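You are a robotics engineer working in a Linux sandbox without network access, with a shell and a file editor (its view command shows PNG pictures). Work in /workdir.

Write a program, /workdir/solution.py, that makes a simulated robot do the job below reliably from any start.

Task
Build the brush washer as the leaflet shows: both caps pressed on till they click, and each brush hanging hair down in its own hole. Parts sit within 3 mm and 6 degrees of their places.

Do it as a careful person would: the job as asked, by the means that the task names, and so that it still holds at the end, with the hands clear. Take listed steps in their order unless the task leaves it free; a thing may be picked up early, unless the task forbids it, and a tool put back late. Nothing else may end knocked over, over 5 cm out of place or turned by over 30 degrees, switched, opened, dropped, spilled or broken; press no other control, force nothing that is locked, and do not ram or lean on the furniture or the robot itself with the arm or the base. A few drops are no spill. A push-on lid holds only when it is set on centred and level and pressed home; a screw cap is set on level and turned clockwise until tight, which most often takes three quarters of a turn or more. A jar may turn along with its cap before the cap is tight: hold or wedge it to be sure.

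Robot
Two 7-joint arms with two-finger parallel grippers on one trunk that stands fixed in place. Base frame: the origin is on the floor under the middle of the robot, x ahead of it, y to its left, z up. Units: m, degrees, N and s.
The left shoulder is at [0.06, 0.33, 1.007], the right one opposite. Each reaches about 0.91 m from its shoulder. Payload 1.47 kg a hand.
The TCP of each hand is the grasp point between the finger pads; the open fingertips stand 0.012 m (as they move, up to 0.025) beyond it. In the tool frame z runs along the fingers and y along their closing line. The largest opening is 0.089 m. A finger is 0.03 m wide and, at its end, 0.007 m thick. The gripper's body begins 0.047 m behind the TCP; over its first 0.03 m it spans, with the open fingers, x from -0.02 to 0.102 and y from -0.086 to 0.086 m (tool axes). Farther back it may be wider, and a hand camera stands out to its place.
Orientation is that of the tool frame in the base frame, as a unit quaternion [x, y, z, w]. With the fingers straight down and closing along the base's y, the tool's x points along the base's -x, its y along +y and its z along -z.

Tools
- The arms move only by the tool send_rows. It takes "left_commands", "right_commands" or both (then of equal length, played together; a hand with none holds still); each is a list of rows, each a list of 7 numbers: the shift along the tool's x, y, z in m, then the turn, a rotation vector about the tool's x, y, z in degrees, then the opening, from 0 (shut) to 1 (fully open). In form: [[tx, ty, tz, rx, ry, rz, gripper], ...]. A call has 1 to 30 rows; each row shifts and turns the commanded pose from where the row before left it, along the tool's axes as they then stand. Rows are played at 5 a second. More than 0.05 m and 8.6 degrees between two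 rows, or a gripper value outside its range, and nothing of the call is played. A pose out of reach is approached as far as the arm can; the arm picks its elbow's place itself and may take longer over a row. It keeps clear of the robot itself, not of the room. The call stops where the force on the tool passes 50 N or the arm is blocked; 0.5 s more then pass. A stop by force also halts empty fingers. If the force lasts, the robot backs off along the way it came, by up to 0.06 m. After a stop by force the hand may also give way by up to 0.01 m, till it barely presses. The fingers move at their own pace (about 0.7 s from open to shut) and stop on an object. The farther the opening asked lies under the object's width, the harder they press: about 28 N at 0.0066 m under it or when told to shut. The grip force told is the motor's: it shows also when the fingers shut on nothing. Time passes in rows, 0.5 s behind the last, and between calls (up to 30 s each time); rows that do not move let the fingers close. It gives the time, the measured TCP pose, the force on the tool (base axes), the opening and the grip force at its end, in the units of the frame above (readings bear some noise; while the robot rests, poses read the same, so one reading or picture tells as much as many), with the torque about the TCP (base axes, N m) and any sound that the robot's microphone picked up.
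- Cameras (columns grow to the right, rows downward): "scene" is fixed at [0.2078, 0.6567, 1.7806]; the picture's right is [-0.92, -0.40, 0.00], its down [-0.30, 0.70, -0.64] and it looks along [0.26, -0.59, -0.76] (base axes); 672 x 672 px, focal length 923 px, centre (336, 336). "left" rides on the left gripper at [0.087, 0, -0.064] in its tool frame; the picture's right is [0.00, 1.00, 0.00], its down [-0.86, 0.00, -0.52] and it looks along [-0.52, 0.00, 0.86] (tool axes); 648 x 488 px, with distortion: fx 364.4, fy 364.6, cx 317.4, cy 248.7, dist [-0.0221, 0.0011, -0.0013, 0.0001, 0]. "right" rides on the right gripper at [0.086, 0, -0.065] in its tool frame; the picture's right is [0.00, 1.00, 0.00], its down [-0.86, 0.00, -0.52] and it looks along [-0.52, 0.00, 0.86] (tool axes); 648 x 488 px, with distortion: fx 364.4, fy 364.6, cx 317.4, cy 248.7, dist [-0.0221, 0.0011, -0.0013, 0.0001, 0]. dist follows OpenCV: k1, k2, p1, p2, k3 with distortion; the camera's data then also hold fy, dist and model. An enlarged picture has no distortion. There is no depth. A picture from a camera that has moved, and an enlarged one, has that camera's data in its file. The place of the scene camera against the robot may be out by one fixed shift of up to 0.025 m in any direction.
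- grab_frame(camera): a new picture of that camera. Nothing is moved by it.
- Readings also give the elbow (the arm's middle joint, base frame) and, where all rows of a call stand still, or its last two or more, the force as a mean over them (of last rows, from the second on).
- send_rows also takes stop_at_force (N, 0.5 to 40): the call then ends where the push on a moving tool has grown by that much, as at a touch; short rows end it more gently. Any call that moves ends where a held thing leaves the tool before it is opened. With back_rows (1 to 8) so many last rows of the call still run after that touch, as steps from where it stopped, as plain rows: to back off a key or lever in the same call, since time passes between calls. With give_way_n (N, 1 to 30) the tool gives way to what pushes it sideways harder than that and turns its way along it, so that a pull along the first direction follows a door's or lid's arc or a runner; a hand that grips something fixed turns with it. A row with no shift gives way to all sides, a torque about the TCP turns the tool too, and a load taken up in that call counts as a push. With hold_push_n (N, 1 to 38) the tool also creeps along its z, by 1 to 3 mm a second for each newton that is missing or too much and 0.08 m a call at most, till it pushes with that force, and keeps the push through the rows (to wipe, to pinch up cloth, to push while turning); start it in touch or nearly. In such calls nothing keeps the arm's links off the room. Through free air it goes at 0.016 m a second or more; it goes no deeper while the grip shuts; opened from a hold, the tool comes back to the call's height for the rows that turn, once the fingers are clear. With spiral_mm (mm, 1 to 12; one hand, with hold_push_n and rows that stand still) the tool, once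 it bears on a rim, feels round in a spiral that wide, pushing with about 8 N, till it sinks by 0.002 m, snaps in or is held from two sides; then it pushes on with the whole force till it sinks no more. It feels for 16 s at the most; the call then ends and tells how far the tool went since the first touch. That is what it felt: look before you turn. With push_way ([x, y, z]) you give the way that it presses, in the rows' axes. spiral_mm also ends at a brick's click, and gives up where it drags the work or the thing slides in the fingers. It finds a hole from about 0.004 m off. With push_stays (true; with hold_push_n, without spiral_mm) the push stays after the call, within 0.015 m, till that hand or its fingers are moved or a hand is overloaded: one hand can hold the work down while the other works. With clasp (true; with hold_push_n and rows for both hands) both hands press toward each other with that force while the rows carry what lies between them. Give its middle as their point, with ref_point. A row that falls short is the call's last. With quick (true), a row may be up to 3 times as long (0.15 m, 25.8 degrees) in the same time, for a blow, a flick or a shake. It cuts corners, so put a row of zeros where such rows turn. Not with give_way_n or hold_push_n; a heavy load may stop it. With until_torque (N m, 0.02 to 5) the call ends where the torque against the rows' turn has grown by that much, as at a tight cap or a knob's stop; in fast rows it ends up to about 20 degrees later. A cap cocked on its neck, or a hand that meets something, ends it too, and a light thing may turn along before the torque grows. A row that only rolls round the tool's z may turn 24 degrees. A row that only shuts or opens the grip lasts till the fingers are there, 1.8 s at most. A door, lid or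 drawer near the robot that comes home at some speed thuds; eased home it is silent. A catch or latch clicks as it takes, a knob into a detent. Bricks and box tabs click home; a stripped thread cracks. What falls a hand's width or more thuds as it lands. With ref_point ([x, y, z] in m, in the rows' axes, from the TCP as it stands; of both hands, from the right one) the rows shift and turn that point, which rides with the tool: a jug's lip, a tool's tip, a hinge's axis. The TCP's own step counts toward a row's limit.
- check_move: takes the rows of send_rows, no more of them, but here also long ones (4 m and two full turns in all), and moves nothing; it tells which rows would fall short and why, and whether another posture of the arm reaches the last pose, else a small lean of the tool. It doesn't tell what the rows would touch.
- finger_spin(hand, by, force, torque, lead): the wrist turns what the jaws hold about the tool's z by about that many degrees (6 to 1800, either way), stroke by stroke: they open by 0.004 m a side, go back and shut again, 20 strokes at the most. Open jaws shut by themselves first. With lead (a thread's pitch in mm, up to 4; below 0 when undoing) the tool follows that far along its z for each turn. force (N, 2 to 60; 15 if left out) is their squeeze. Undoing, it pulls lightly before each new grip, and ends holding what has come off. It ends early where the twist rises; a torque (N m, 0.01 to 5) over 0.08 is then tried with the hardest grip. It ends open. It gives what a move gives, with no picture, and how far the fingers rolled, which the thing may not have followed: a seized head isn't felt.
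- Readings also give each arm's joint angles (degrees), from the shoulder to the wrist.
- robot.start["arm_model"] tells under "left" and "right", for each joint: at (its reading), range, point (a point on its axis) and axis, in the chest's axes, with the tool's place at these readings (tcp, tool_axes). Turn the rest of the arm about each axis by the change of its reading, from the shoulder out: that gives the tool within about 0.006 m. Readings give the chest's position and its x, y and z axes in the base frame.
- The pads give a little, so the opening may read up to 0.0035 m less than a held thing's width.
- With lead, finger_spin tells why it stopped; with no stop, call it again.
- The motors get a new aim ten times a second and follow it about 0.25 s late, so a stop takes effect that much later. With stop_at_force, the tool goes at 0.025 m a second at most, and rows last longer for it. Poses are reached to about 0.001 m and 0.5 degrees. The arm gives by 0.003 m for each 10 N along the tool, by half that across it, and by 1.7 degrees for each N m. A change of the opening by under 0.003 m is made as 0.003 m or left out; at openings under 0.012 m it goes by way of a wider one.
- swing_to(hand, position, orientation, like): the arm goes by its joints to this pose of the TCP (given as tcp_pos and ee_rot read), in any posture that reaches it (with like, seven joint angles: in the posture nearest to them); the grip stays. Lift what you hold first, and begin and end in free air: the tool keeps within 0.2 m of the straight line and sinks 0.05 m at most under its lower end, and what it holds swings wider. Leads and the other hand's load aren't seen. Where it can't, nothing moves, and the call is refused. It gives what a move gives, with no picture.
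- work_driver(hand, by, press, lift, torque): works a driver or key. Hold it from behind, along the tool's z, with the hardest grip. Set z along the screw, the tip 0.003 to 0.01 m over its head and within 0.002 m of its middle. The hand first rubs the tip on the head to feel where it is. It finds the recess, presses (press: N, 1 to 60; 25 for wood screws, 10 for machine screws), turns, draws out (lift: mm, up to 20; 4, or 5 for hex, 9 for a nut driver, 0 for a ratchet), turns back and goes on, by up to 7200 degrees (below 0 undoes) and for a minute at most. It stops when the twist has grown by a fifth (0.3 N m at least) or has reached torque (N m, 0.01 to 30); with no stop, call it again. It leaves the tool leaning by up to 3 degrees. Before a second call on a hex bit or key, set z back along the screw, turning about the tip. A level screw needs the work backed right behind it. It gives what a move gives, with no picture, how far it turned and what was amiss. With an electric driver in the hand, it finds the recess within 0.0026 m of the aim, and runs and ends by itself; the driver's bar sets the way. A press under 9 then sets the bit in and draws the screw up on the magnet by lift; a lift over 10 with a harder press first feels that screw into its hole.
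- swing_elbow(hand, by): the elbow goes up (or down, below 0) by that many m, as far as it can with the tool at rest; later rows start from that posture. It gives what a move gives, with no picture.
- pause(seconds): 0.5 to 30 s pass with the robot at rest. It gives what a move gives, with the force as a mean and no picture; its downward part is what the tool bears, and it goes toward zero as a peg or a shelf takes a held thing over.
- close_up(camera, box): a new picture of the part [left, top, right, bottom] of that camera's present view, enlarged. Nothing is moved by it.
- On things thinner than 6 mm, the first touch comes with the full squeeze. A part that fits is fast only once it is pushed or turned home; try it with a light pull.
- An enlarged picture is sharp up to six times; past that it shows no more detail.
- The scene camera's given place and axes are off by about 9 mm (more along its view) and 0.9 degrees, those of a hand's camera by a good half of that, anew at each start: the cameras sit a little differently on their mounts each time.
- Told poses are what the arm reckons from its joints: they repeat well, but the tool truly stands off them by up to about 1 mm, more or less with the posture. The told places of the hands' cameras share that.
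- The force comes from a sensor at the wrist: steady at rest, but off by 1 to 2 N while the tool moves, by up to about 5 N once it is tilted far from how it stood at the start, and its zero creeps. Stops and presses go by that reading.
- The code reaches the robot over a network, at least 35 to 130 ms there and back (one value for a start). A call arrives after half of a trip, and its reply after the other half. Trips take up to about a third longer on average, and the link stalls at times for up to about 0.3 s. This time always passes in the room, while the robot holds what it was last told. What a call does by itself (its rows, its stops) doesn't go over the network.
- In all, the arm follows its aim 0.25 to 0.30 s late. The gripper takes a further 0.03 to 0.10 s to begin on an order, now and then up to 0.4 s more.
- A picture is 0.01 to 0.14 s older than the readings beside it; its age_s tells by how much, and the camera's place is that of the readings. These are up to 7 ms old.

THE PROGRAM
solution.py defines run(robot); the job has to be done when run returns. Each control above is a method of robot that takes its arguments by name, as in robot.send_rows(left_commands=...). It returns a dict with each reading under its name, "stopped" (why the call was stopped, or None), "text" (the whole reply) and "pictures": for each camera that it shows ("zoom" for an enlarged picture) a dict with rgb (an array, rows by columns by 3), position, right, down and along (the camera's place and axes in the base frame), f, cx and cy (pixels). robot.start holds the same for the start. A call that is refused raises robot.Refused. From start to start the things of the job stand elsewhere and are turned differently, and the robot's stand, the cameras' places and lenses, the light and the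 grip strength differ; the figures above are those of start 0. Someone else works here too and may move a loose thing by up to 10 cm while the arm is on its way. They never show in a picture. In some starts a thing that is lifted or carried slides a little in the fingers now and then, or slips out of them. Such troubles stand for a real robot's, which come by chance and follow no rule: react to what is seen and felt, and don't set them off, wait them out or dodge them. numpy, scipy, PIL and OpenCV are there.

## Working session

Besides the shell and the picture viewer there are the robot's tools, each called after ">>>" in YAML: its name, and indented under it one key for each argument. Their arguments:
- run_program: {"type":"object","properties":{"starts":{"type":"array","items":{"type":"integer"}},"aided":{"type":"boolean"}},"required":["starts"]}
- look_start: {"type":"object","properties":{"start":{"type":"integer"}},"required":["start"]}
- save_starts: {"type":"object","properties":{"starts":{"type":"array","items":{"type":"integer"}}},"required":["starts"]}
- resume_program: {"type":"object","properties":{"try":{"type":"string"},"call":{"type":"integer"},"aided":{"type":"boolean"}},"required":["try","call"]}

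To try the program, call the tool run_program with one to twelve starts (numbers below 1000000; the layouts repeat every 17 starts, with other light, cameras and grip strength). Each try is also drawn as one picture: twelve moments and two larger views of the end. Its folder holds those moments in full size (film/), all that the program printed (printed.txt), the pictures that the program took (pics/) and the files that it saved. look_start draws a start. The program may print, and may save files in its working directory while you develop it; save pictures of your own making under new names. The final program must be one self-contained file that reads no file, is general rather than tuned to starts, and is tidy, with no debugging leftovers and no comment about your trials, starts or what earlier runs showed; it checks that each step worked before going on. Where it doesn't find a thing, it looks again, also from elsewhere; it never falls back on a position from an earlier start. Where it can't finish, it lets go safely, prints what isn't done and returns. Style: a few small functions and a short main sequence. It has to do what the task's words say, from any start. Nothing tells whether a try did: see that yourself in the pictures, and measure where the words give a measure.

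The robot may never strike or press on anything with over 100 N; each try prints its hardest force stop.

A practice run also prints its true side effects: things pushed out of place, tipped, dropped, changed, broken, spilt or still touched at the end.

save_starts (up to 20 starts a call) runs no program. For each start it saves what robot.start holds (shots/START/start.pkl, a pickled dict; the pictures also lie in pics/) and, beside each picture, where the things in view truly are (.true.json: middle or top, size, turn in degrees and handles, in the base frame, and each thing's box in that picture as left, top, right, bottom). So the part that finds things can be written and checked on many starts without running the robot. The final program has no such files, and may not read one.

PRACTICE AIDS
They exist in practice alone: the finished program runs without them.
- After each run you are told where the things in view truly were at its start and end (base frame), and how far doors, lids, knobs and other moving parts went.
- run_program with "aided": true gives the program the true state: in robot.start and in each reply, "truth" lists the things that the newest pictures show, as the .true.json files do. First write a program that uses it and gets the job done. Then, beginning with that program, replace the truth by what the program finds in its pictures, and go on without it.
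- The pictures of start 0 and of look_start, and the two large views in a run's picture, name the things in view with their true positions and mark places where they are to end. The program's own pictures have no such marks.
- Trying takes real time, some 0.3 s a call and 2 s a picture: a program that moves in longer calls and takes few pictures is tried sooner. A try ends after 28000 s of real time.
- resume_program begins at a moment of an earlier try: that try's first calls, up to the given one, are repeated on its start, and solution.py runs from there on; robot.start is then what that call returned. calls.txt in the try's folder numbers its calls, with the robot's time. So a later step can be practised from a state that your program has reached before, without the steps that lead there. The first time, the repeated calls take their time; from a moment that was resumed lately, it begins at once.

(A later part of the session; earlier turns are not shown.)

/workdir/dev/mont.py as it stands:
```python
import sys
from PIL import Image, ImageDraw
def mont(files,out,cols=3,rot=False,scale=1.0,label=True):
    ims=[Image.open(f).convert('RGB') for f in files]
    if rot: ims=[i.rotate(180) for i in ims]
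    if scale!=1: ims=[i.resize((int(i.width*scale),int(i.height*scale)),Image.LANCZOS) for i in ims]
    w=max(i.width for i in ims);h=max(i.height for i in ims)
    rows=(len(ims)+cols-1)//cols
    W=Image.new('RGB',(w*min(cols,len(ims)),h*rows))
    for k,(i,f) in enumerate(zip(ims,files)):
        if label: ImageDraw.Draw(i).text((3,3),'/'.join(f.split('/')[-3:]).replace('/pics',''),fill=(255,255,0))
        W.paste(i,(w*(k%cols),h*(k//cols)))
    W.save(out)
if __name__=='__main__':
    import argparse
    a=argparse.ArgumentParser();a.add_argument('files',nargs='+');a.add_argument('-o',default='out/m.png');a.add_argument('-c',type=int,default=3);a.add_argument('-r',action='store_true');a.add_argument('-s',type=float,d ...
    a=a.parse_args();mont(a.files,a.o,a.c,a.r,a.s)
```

```bash
cd /workdir && ls runs runs/010_start4 runs/010_start4/pics runs/010_start11/pics shots shots/0 shots/0/pics; cat shots/0/pics/000_scene.true.json | head -120
```

```text
runs:
002_start5
003_start5
004_start5
005_start5
006_start5
007_start5
008_start5
009_start5
010_start11
010_start4

runs/010_start11/pics:
000_left.json
000_left.png
000_right.json
000_right.png
000_scene.json
000_scene.png
004_left.json
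004_left.png
005_right.json
005_right.png
009_left.json
009_left.png
010_zoom.json
010_zoom.png
014_zoom.json
014_zoom.png
017_zoom.json
017_zoom.png
021_zoom.json
021_zoom.png
024_zoom.json
024_zoom.png
030_right.json
030_right.png
031_zoom.json
031_zoom.png
035_zoom.json
035_zoom.png
038_zoom.json
038_zoom.png
042_zoom.json
042_zoom.png
045_zoom.json
045_zoom.png
048_zoom.json
048_zoom.png

runs/010_start4:
calls.txt
data.pkl
film
film.png
log.txt
pics
printed.txt
solution.py

runs/010_start4/pics:
000_left.json
000_left.png
000_right.json
000_right.png
000_scene.json
000_scene.png
004_left.json
004_left.png
005_right.json
005_right.png
009_left.json
009_left.png
010_zoom.json
010_zoom.png
014_zoom.json
014_zoom.png
017_zoom.json
017_zoom.png
021_zoom.json
021_zoom.png
024_zoom.json
024_zoom.png
030_right.json
030_right.png
031_zoom.json
031_zoom.png
035_zoom.json
035_zoom.png
038_zoom.json
038_zoom.png
042_zoom.json
042_zoom.png
045_zoom.json
045_zoom.png
048_zoom.json
048_zoom.png

shots:
0
1
10
11
12
13
14
15
16
2
3
4
5
6
7
8
9

shots/0:
pics
start.pkl

shots/0/pics:
000_left.json
000_left.png
000_left.true.json
000_right.json
000_right.png
000_right.true.json
000_scene.json
000_scene.png
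000_scene.true.json
{"time_s": 0.0, "things": [{"name": "washer base", "centre": [0.623, -0.052, 0.774], "size": [0.24, 0.136, 0.028], "yaw": -91.0, "tilt": 0, "foot_top_z": [0.76, 0.788], "box": [186, 304, 350, 459]}, {"name": "rinsing pot", "centre": [0.569, 0.291, 0.792], "size": [0.058, 0.058, 0.056], "yaw": -95.0, "tilt": 0, "foot_top_z": [0.764, 0.82], "box": [150, 558, 207, 625]}, {"name": "pot sieve", "centre": [0.561, 0.202, 0.801], "size": [0.049, 0.048, 0.074], "yaw": -95.0, "tilt": 0, "foot_top_z": [0.764, 0.838], "box": [204, 506, 244, 556]}, {"name": "washer post", "centre": [0.659, 0.288, 0.845], "size": [0.014, 0.014, 0.159], "yaw": -95.0, "tilt": 0, "foot_top_z": [0.766, 0.925], "box": [87, 500, 122, 571]}, {"name": "washer post", "centre": [0.654, 0.229, 0.845], "size": [0.014, 0.014, 0.159], "yaw": -95.0, "tilt": 0, "foot_top_z": [0.766, 0.925], "box": [121, 459, 152, 531]}, {"name": "brush rail", "centre": [0.667, -0.322, 0.769], "size": [0.216, 0.03, 0.01], "yaw": -93.0, "tilt": 0, "foot_top_z": [0.764, 0.774], "box": [281, 200, 360, 294]}, {"name": "orange brush", "centre": [0.577, -0.319, 0.778], "size": [0.021, 0.02, 0.174], "yaw": -3.0, "tilt": 90, "foot_top_z": [0.767, 0.789], "box": [349, 223, 399, 295]}, {"name": "teal brush", "centre": [0.621, -0.321, 0.778], "size": [0.021, 0.02, 0.174], "yaw": -3.0, "tilt": 90, "foot_top_z": [0.767, 0.789], "box": [323, 215, 374, 285]}, {"name": "pink brush", "centre": [0.533, -0.316, 0.778], "size": [0.021, 0.02, 0.174], "yaw": -3.0, "tilt": 90, "foot_top_z": [0.767, 0.789], "box": [375, 232, 424, 305]}, {"name": "post cap", "centre": [0.645, 0.139, 0.772], "size": [0.02, 0.02, 0.016], "yaw": -95.0, "tilt": 0, "foot_top_z": [0.764, 0.78], "box": [181, 466, 198, 485]}, {"name": "post cap", "centre": [0.591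, 0.144, 0.772], "size": [0.02, 0.02, 0.016], "yaw": -95.0, "tilt": 0, "foot_top_z": [0.764, 0.78], "box": [217, 484, 233, 503]}, {"name": "blank sheet", "centre": [0.58, -0.56, 0.76], "corners": [[0.66, -0.637, 0.761], [0.649, -0.473, 0.761], [0.499, -0.483, 0.761], [0.511, -0.648, 0.761]], "top_z": 0.761, "own_corners": [[0.499, -0.483, 0.761], [0.511, -0.648, 0.761], [0.66, -0.637, 0.761], [0.649, -0.473, 0.761]], "lies_open": 1.0, "box": [369, 139, 479, 215]}]}
```

View /workdir/start0/pics/000_scene.png

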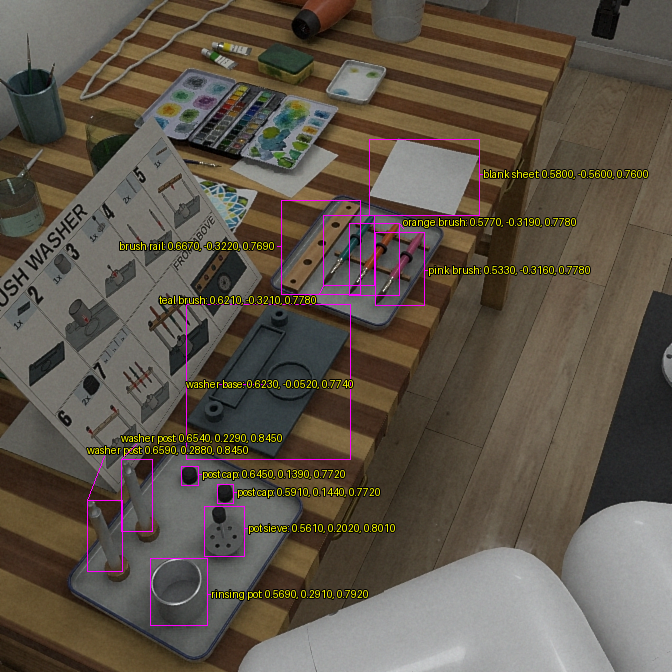

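```bash
cd /workdir && cat runs/010_start11/log.txt; python3 dev/mont.py runs/010_start11/pics/0{04_left,05_right,09_left,10_zoom,30_right,31_zoom}.png -c 2 -o out/a.png; python3 dev/mont.py runs/010_start11/pics/0{14,17,21,24,35,48}_zoom.png -c 2 -o out/b.png
```

```text
swing 4.4 [0.4601 0.2199 1.0707] [20.1, -37.1, -0.7, 146.5, -19.3, 37.7, 31.2] [-0.0658, 0.377, 1.2721] None ['clock: 4.4']
swing 8.5 [ 0.4603 -0.2205  1.0697] [20.3, -36.9, -0.9, 146.3, -19.1, 37.9, 31.1] [-0.0649, -0.377, 1.2731] None ['clock: 8.5']
10.0 go right [ 0.4598 -0.3602  1.0699] F [-0.2, 0.3, -0.1] T [-0.03, 0.01, 0.0] w 0.0888 0.0 q [17, -44, -20, 149, -20, 38, 10] []   err [-0.2 -0.2 -0.1] deg [0.07 0.25 0.14]
11.6 go left [0.3792 0.3066 0.9925] F [0.4, 0.2, 0.6] T [-0.02, 0.1, -0.02] w 0.0888 0.1 q [17, -61, -14, 169, -22, 40, 15] []   err [-0.2 -0.2 -0.3] deg [ 0.11 -0.14  0.13]
12.4 still left [0.3795 0.3064 0.9929] F [0.4, 0.3, 0.3] T [-0.04, 0.08, -0.03] w 0.0888 0.1 q [17, -61, -14, 169, -22, 40, 15] []
ext 0.2824982002682014
15.1 go left [0.4056 0.0709 0.9839] F [0.3, 0.3, 0.7] T [-0.01, 0.08, -0.03] w 0.0888 0.1 q [47, -27, -11, 152, -12, 24, 8] []   err [ 0.2  0.2 -0.3] deg [-0.06 -0.28  0.13]
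16.0 still left [0.4057 0.0709 0.984 ] F [0.1, 0.0, 0.5] T [0.03, 0.05, -0.01] w 0.0888 0.1 q [47, -27, -11, 152, -12, 24, 8] []
ext 0.3050023078774144
18.7 go left [0.3457 0.0132 0.9784] F [0.2, 0.3, 0.5] T [-0.03, 0.08, -0.02] w 0.0888 0.0 q [16, -27, 43, 146, -31, 37, 84] []   err [0.4 0.1 0.2] deg [ 0.05 -0.2  -0.02]
19.4 still left [0.3456 0.0132 0.9783] F [0.1, 0.1, 0.5] T [-0.02, 0.06, -0.01] w 0.0888 0.0 q [16, -27, 43, 146, -31, 37, 84] []
ext 0.09357813033875416
21.6 go left [0.322  0.1329 0.9766] F [0.5, 0.6, 1.1] T [0.01, 0.15, -0.09] w 0.0888 0.1 q [63, -82, -51, 181, -90, 36, 50] []   err [ 1.3 -1.5  0.5] deg [-0.25 -0.21 -0.14]
22.6 still left [0.3225 0.1338 0.9766] F [0.3, 0.1, 1.0] T [0.05, 0.13, -0.05] w 0.0888 0.0 q [63, -82, -51, 181, -90, 36, 50] []
ext 0.30500230787741445
24.4 go left [0.4445 0.1445 0.9779] F [0.0, -0.2, 0.7] T [0.07, 0.02, 0.01] w 0.0888 0.1 q [96, -81, -72, 143, -57, 54, -21] []   err [ 0.5 -0.  -0.3] deg [ 0.13 -0.08 -0.2 ]
25.2 still left [0.4443 0.1449 0.9778] F [0.1, 0.0, 0.7] T [0.07, 0.03, -0.01] w 0.0888 0.1 q [96, -81, -72, 143, -57, 53, -21] []
27.8 go left [0.4607 0.3601 1.0701] F [0.5, -0.3, 0.7] T [0.01, 0.12, 0.02] w 0.0888 0.0 q [56, -64, -44, 145, -60, 61, 39] []   err [0.7 0.1 0.1] deg [ 0.11 -0.25  0.04]
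28.6 go left [0.4608 0.3599 1.0699] F [0.3, -0.3, 0.4] T [0.02, 0.08, 0.02] w 0.0888 0.0 q [56, -64, -44, 145, -60, 61, 39] []   err [ 0.8 -0.1 -0.1] deg [ 0.14 -0.22 -0.07]
30.0 go right [ 0.3801 -0.2754  0.992 ] F [-0.2, 0.0, -0.4] T [0.01, 0.01, 0.03] w 0.0888 0.0 q [21, -59, -12, 168, -19, 38, 14] []   err [-0.4  0.3 -0.8] deg [-0.06 -0.24 -0.07]
30.8 still right [ 0.3802 -0.2754  0.9925] F [-0.2, -0.5, -0.1] T [0.08, 0.0, 0.07] w 0.0888 0.1 q [21, -59, -12, 168, -19, 38, 14] []
ext 0.3039500890950603
33.1 go right [ 0.4084 -0.0342  0.9841] F [0.2, -0.1, -0.2] T [0.03, 0.07, 0.02] w 0.0888 0.2 q [48, -21, -8, 147, -7, 23, 5] []   err [-0.1  0.4 -0.1] deg [-0.32  0.12  0.08]
33.8 still right [ 0.4085 -0.0347  0.9843] F [0.1, -0.2, 0.0] T [0.04, 0.05, 0.02] w 0.0888 0.0 q [48, -21, -8, 148, -7, 23, 5] []
ext 0.32409886227407075
35.8 go right [ 0.4513 -0.1056  0.9784] F [-0.1, 0.0, 0.2] T [0.01, 0.07, -0.05] w 0.0888 0.1 q [84, -35, -63, 144, 9, 31, -67] []   err [-0.1  0.4  0.2] deg [-0.16  0.01 -0.01]
36.8 still right [ 0.4514 -0.1061  0.9784] F [-0.2, -0.1, -0.1] T [0.05, 0.05, -0.06] w 0.0888 0.1 q [84, -36, -63, 144, 8, 31, -67] []
ext 0.1156399457731925
39.9 go right [ 0.3282 -0.1039  0.9754] F [0.1, 0.3, 0.2] T [-0.01, 0.13, -0.03] w 0.0888 0.1 q [43, -45, 22, 170, 104, -6, -81] []   err [ 0.5 -0.7 -0.7] deg [-0.05  0.05  0.06]
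40.7 still right [ 0.3275 -0.1032  0.9758] F [0.1, -0.1, 0.0] T [0.05, 0.11, 0.01] w 0.0888 0.1 q [42, -45, 22, 170, 104, -6, -81] []
ext 0.3240988622740708
42.6 go right [0.3453 0.0198 0.9784] F [0.0, -0.2, -0.2] T [0.05, 0.02, 0.06] w 0.0888 0.0 q [37, 15, 44, 116, 119, -63, -66] []   err [0.2 0.4 0.2] deg [-0.02  0.16  0.08]
43.4 still right [0.3453 0.0194 0.9783] F [0.0, -0.2, 0.0] T [0.04, 0.05, 0.05] w 0.0888 0.1 q [37, 15, 44, 116, 119, -62, -66] []
45.0 go right [ 0.4524 -0.0104  1.0744] F [-0.3, -0.2, -0.4] T [0.06, 0.01, 0.07] w 0.0888 0.0 q [36, 12, 35, 123, 88, -67, -52] []   err [-0.6 -0.4  0.4] deg [ 0.09 -0.05  0.07]
47.4 go right [ 0.4591 -0.3595  1.0695] F [-0.6, -0.2, 0.2] T [0.05, -0.02, 0.06] w 0.0888 0.0 q [55, -26, -40, 120, 148, -48, -153] []   err [-0.9  0.5 -0.5] deg [0.15 0.11 0.29]
```

View /workdir/out/a.png

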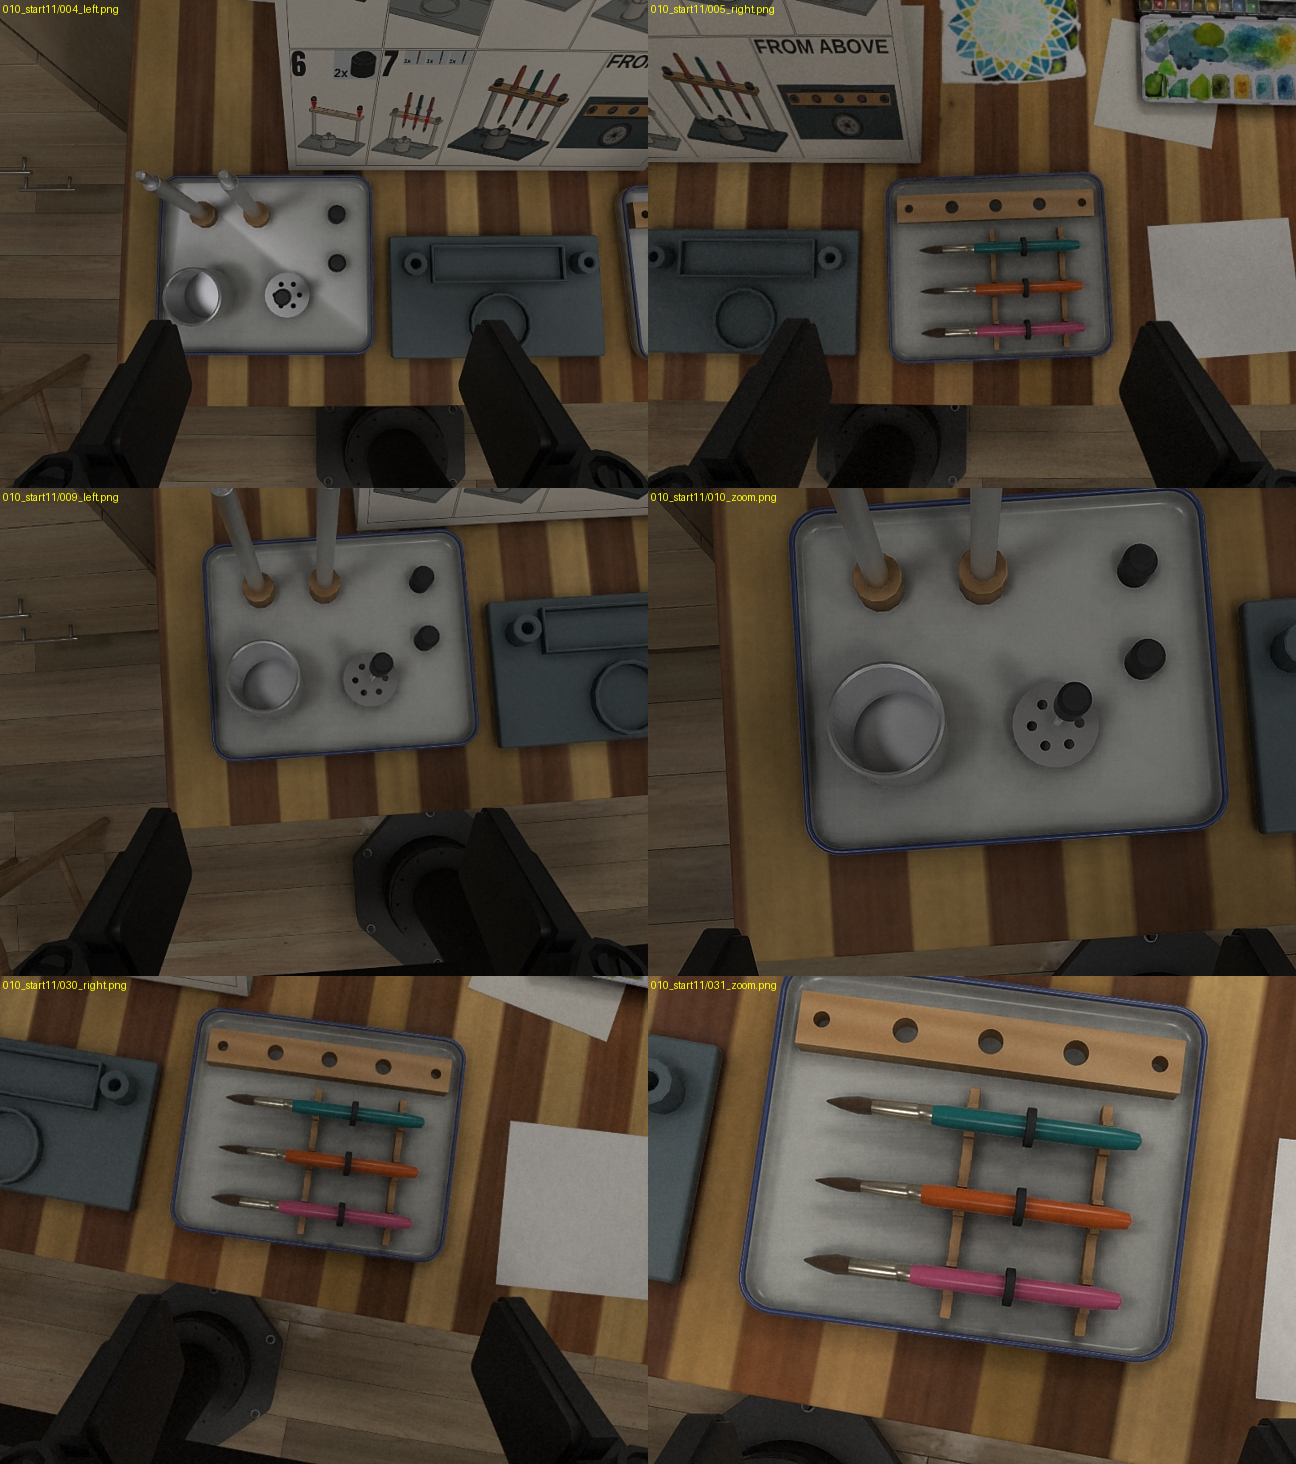

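View /workdir/out/b.png

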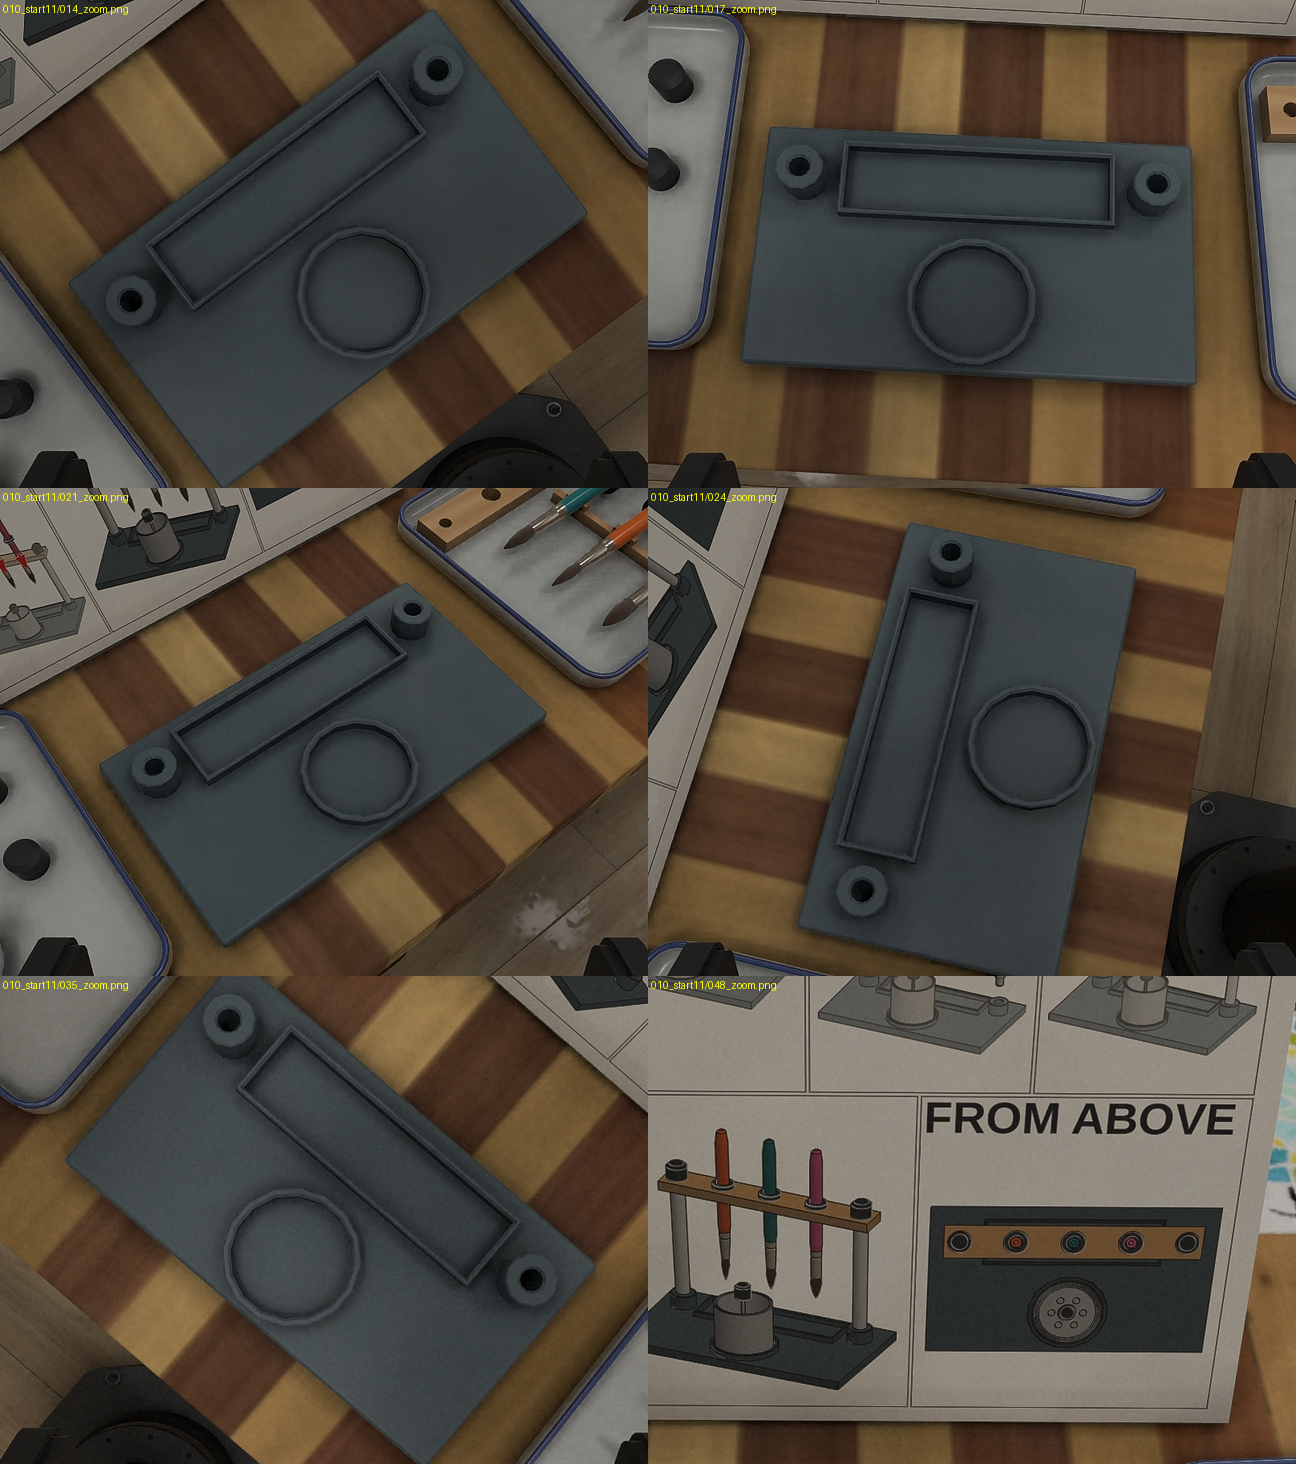

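```bash
cd /workdir && for i in 3 4; do echo "--- e$i"; cat dev/e$i.py; done; for r in 006 007 008 009; do echo "== $r"; head -3 runs/${r}_start5/calls.txt | cut -c1-200; wc -l runs/${r}_start5/calls.txt; done; cat runs/009_start5/calls.txt | cut -c1-120 | tail -70; cat runs/009_start5/printed.txt | cut -c1-220 | tail -50
```

```text
--- e3
def tipz(w): return np.sqrt(.055**2-(w/2-.009)**2)-.030
def run(robot):
    print(robot.start.keys())
    st={'last':robot.start}; L=Arm(robot,'left',st); R=Arm(robot,'right',st)
    r=robot.grab_frame(camera='scene'); tr=r['truth']
    c=lambda n,i=0:np.array(things(tr,n)[i]['centre'])
    def tell(*n):
        r=robot.grab_frame(camera='scene'); show(r['truth'],*n); return r['truth']
    base=c('washer base'); a=np.radians(things(tr,'washer base')[0]['yaw']); bx=np.array([np.cos(a),np.sin(a),0]); by=np.cross(UP,bx)
    base[2]=0; mid=base+.036*by
    L.go([0.6,-0.05,1.05],tool(-35,35)); L.go([0.52,0.12,1.03],tool(-55,75))
    # rail
    P=c('brush rail'); T=tool(89,20); corner=T@np.array([-.013,0,.0246])
    g=P*[1,1,0]+[0,-0.012,0.766]-corner
    R.go([0.62,-0.42,1.0],tool(89,40)); R.go(g+[0,0,.1],T); R.grip(0.036); R.pic(); R.go(g+[0,0,.02],T); R.go(g,T,step=.01,stop_at_force=6); R.grip(0); off=R.R.T@(P-R.p)
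    R.by([0,0,.03]); R.pic(); R.go([g[0]-.02,g[1],1.0],T); 
    tips=[2*np.array(t['centre'])*[1,1,0]-(mid+s*.095*bx) for t,s in zip(sorted(things(tr,'washer post'),key=lambda t:-t['centre'][1]),(-1,1))]
    print('tips',tips,np.linalg.norm(tips[0]-tips[1]))
    u=(tips[0]-tips[1]); u/=np.linalg.norm(u); az=np.degrees(np.arctan2(u[1],u[0]))
    T=tool(az,20); C=(tips[0]+tips[1])/2
    R.go(C+[0,0,.955]-T@off,T); R.go(C+[0,0,.942]-T@off,T); R.pic(); L.pic(); L.zoom(tips[0]+[0,0,.933],5); L.zoom(tips[1]+[0,0,.933],6)
    R.go(C+[0,0,.912]-T@off,T,step=.004,stop_at_force=4); L.pic(); L.zoom(tips[0]+[0,0,.933],5)
    tell('brush rail','washer post','washer base')
    T=tool(97,20); R.go(mid+[0,0,(R.p+R.R@off)[2]]-T@off,T); tell('brush rail','washer post','washer base')
    R.grip(0.045); R.by([0,0,.06]); tell('brush rail','washer post','washer base')
    R.go([0.58,-0.38,1.05],tool(60,75)); R.pic()
    # cap 1
    for i,s in ((0,1),(1,-1)):
        P=c('post cap',i); T=tool(-25,31); corner=T@np.array([-.011,0,.023])
        g=P*[1,1,0]+[0,0,0.7695]-corner
        L.go([g[0],g[1],1.03],T); L.grip(.035); L.go(g+[0,0,.02],T); L.go(g,T,step=.01,stop_at_force=6); L.grip(0); off=L.R.T@(P-L.p); L.by([0,0,.03]); L.pic(); L.zoom(L.p+L.R@off,4)
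        L.go([g[0],g[1],1.0],T); T=tool(-35,31)
        tr2=tell('washer post'); t=sorted(things(tr2,'washer post'),key=lambda t:-t['centre'][1])[(s+1)//2]
        tip=2*np.array(t['centre'])*[1,1,0]-(mid+s*.095*bx)
        L.go(tip+[0,0,.97]-T@off,T); L.go(tip+[0,0,.946]-T@off,T); R.pic(); R.zoom(tip+[0,0,.935],6)
        L.go(tip+[0,0,.925]-T@off,T,step=.003,stop_at_force=4); print('cap z',L.p+L.R@off); R.zoom(tip+[0,0,.935],6); tell('post cap','washer post')
        for k in range(5):
            r=L.by([0,0,-.003],step=.003,stop_at_force=38); print('cap z',L.p+L.R@off)
            if 'click' in r['text']: break
        R.zoom(tip+[0,0,.935],6); tell('post cap','washer post','brush rail','washer base')
        L.by([0,0,.002]); L.grip(.035); L.by([0,0,.06]); tell('post cap','washer post','brush rail','washer base')
--- e4
def run(robot):
    st={'last':robot.start}; L=Arm(robot,'left',st); R=Arm(robot,'right',st)
    P=np.array([0.556,-0.006,0.77])
    L.go([0.55,0.14,1.0],tool(-60,60)); L.go([0.53,0.08,0.85],tool(-75,75)); L.pic(); L.zoom(P,6)
    L.go([0.46,0.03,0.85],tool(-15,75)); L.pic(); L.zoom(P,6)
    L.go([0.50,0.12,0.95],tool(0,45)); 
    R.go([0.50,-0.2,1.0],tool(80,85)); R.pic(); R.zoom([0.44,0.12,1.03],1.7)
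    R.go([0.50,-0.1,0.88],tool(60,70)); R.pic(); R.zoom(P,6)
    R.go([0.5,-0.3,1.0],tool(0,70));  R.go([0.53,-0.45,0.83],tool(0,80)); R.pic(); R.zoom([0.6,-0.48,0.778],4)
== 006
1 2.2 s send_rows
2 4.4 s send_rows
3 8.1 s send_rows
164 runs/006_start5/calls.txt
== 007
1 2.2 s send_rows
2 4.4 s send_rows
3 8.1 s send_rows
190 runs/007_start5/calls.txt
== 008
1 2.2 s send_rows
2 4.4 s send_rows
3 8.1 s send_rows
172 runs/008_start5/calls.txt
== 009
1 2.2 s send_rows
2 4.4 s send_rows
3 8.1 s send_rows
181 runs/009_start5/calls.txt
112 120.7 s send_rows
113 122.0 s send_rows
114 123.0 s send_rows
115 123.0 s grab_frame
116 123.2 s close_up
117 125.0 s send_rows
118 125.1 s grab_frame
119 127.6 s send_rows
120 128.4 s send_rows
121 128.5 s grab_frame
122 128.6 s close_up
123 130.9 s send_rows
124 131.0 s close_up
125 131.1 s grab_frame
126 132.2 s send_rows
127 133.2 s send_rows
128 134.2 s send_rows
129 135.3 s send_rows
130 136.3 s send_rows
131 136.5 s close_up
132 136.6 s grab_frame
133 137.6 s send_rows
134 138.6 s send_rows
135 140.2 s send_rows
136 140.3 s grab_frame
137 143.3 s send_rows
138 144.9 s send_rows
139 146.7 s send_rows
140 148.2 s send_rows
141 149.4 s send_rows
142 150.3 s send_rows
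143 150.4 s grab_frame
144 150.5 s close_up
145 152.1 s send_rows
146 152.2 s grab_frame
147 153.5 s send_rows
148 154.5 s send_rows
149 154.6 s grab_frame
150 154.7 s close_up
151 156.2 s send_rows
152 156.3 s close_up
153 156.4 s grab_frame
154 157.5 s send_rows
155 158.5 s send_rows
156 159.6 s send_rows
157 160.6 s send_rows
158 161.6 s send_rows
159 161.8 s close_up
160 161.9 s grab_frame
161 162.7 s send_rows
162 164.7 s send_rows
163 165.8 s send_rows
164 168.4 s send_rows
165 170.8 s send_rows
166 171.0 s grab_frame
167 171.1 s close_up
168 175.2 s send_rows
169 175.3 s grab_frame
170 175.4 s close_up
171 176.2 s send_rows
172 178.8 s send_rows
173 179.0 s grab_frame
174 179.1 s close_up
175 180.7 s send_rows
176 180.8 s grab_frame
177 180.9 s close_up
178 183.2 s send_rows
179 185.8 s send_rows
180 185.9 s grab_frame
181 186.0 s close_up
168.4 go left [0.5506 0.1395 0.9999] F [-0.2, -0.8, 0.8] T [0.16, 0.03, 0.08] w 0.0344 0.1 q  []   err [ 0.6 -0.5 -0.1] deg [ 0.29 -0.23 -0.21]
170.8 go left [0.5298 0.0808 0.8501] F [-0.1, -0.9, 0.7] T [0.15, 0.01, 0.05] w 0.0344 0.1 q  []   err [-0.2  0.8  0.1] deg [ 0.3  -0.04 -0.29]
175.2 go left [0.472  0.039  0.8499] F [-0.1, -1.0, 1.1] T [0.11, 0.15, 0.13] w 0.0344 0.1 q  ['left hand out of reach, approached as far as the arm can: row 7 (row 7: joint 2, 6 at its end (1 is at the shoulder); short 
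176.2 go left [0.475  0.0423 0.8522] F [-0.2, -1.1, 0.8] T [0.1, 0.09, 0.16] w 0.0344 0.0 q  ['left hand out of reach, approached as far as the arm can: row 1 (row 1: joint 2, 6 at its end (1 is at the shoulder); short b
178.8 go right [ 0.4995 -0.2014  0.9997] F [-0.8, -1.5, 2.1] T [-0.31, 0.13, -0.02] w 0.0452 0.1 q  []   err [-0.5 -1.4 -0.3] deg [-0.06  0.02 -0.22]
180.7 go right [ 0.499  -0.1015  0.8803] F [-0.2, -1.1, 1.1] T [-0.11, 0.1, 0.08] w 0.0452 0.0 q  []   err [-1.  -1.5  0.3] deg [ 0.18  0.12 -0.1 ]
183.2 go right [ 0.4993 -0.3015  0.9999] F [0.5, -0.7, -1.0] T [-0.05, -0.05, 0.16] w 0.0452 0.0 q  []   err [-0.7 -1.5 -0.1] deg [0.09 0.2  0.07]
185.8 go right [ 0.5291 -0.4509  0.8311] F [1.0, -0.6, -0.2] T [-0.08, 0.06, 0.13] w 0.0452 0.0 q  []   err [-0.9 -0.9  1.1] deg [0.18 0.14 0.15]
```

```bash
cd /workdir && ls runs/006_start5/pics runs/005_start5/pics | tr '\n' ' '; cat dev/e2.py
```

```text
runs/005_start5/pics: 000_left.json 000_left.png 000_right.json 000_right.png 000_scene.json 000_scene.png 008_right.json 008_right.png 009_zoom.json 009_zoom.png 010_left.json 010_left.png 012_right.json 012_right.png 013_zoom.json 013_zoom.png 016_left.json 016_left.png 023_left.json 023_left.png 027_left.json 027_left.png 028_right.json 028_right.png 029_zoom.json 029_zoom.png 033_left.json 033_left.png 037_left.json 037_left.png 043_left.json 043_left.png 046_left.json 046_left.png 047_right.json 047_right.png 048_zoom.json 048_zoom.png 053_left.json 053_left.png 057_left.json 057_left.png 063_left.json 063_left.png 066_left.json 066_left.png 067_right.json 067_right.png 068_zoom.json 068_zoom.png 073_left.json 073_left.png 077_left.json 077_left.png 083_left.json 083_left.png 086_left.json 086_left.png 087_right.json 087_right.png 088_zoom.json 088_zoom.png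 093_left.json 093_left.png  runs/006_start5/pics: 094_scene.json 094_scene.png 101_right.json 101_right.png 107_right.json 107_right.png 112_right.json 112_right.png 113_left.json 113_left.png 114_zoom.json 114_zoom.png 115_zoom.json 115_zoom.png 117_left.json 117_left.png 118_zoom.json 118_zoom.png 119_scene.json 119_scene.png 121_scene.json 121_scene.png 124_scene.json 124_scene.png 126_right.json 126_right.png 134_left.json 134_left.png 135_zoom.json 135_zoom.png 138_scene.json 138_scene.png 141_right.json 141_right.png 142_zoom.json 142_zoom.png 144_zoom.json 144_zoom.png 145_scene.json 145_scene.png 151_zoom.json 151_zoom.png 152_scene.json 152_scene.png 156_scene.json 156_scene.png 164_left.json 164_left.png 165_zoom.json 165_zoom.png 167_scene.json 167_scene.png 170_right.json 170_right.png 171_zoom.json 171_zoom.png 173_zoom.json 173_zoom.png 174_scene.json 174_scene.png 180_zoom.json 180_zoom.png 181_scene.json 181_scene.png 185_scene.json 185_scene.png def run(robot):
    st={'last':robot.start}; L=Arm(robot,'left',st); R=Arm(robot,'right',st); tr=robot.start['truth']
    c=lambda n,i=0:np.array(things(tr,n)[i]['centre'])
    L.flip(); R.flip()
    base=c('washer base'); a=np.radians(things(tr,'washer base')[0]['yaw']); bx=np.array([np.cos(a),np.sin(a),0]); by=np.cross(UP,bx)
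    base[2]=0
    R.go([0.60,-0.36,1.0],tool(75,80))
    # side view of the left hand
    L.go([0.62,-0.05,0.93],tool(-10,31)); L.grip(0.02); R.pic(); R.zoom(L.p,5); L.pic(); L.grip(0.0888); R.pic(); R.zoom(L.p,5)
    def pick(P,T,w,zl):
        L.go([P[0],P[1],zl+0.02],T); L.grip(w); L.pic(); L.go(P+[0,0,.02],T); L.go(P,T,step=0.01); L.grip(0); L.go([P[0],P[1],zl],T); L.pic()
    def put(P,T,zl,w,f=5):
        L.go([P[0],P[1],zl],T); L.go(P+[0,0,.03],T); L.pic(); R.pic(); R.zoom([P[0],P[1],0.8],3); L.go(P-[0,0,.004],T,step=0.005,stop_at_force=f); L.grip(w); L.go(L.p+[0,0,.06],T); L.pic()
    ring=base-0.030*by
    P=c('rinsing pot'); T=tool(-10,31); g=np.array([0,0,0.806])-0.002*T[:,2]
    pick(P*[1,1,0]+g,T,0.085,0.90); T=tool(-30,31); g=np.array([0,0,0.810])-0.002*T[:,2]
    put(ring+g,T,0.90,0.08); show(st['truth'],'rinsing pot','washer base')
    P=c('pot sieve'); T=tool(-20,31); g=np.array([0,0,0.830])-0.012*T[:,2]
    pick(P*[1,1,0]+g,T,0.04,0.92); g[2]+=0.007
    put(ring+g,T,0.92,0.035); show(st['truth'],'rinsing pot','washer base','pot sieve')
    for i,s in ((0,-1),(1,1)):
        P=c('washer post',i); T=tool(-15,33); g=np.array([0,0,0.885])-0.010*T[:,2]
        pick(P*[1,1,0]+g,T,0.035,0.98); 
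        T=tool(-35,33 if s<0 else 45); 
        if s>0: T=tool(-40,33)
        g=np.array([0,0,0.885+0.004])-0.010*T[:,2]
        put(base+0.036*by+s*0.095*bx+g,T,0.98,0.035); show(st['truth'],'washer post','washer base')
```

```bash
cd /workdir && python3 dev/mont.py runs/005_start5/pics/0{23_left,27_left,43_left,46_left,57_left,63_left,66_left,86_left}.png runs/006_start5/pics/{107_right,112_right,134_left,135_zoom}.png -c 3 -s 0.8 -o out/a.png; python3 dev/mont.py runs/006_start5/pics/{114_zoom,115_zoom,118_zoom,142_zoom,144_zoom,151_zoom}.png runs/005_start5/pics/0{09,13,68}_zoom.png -c 3 -s 0.8 -o out/b.png
```

```text
(no output)
```

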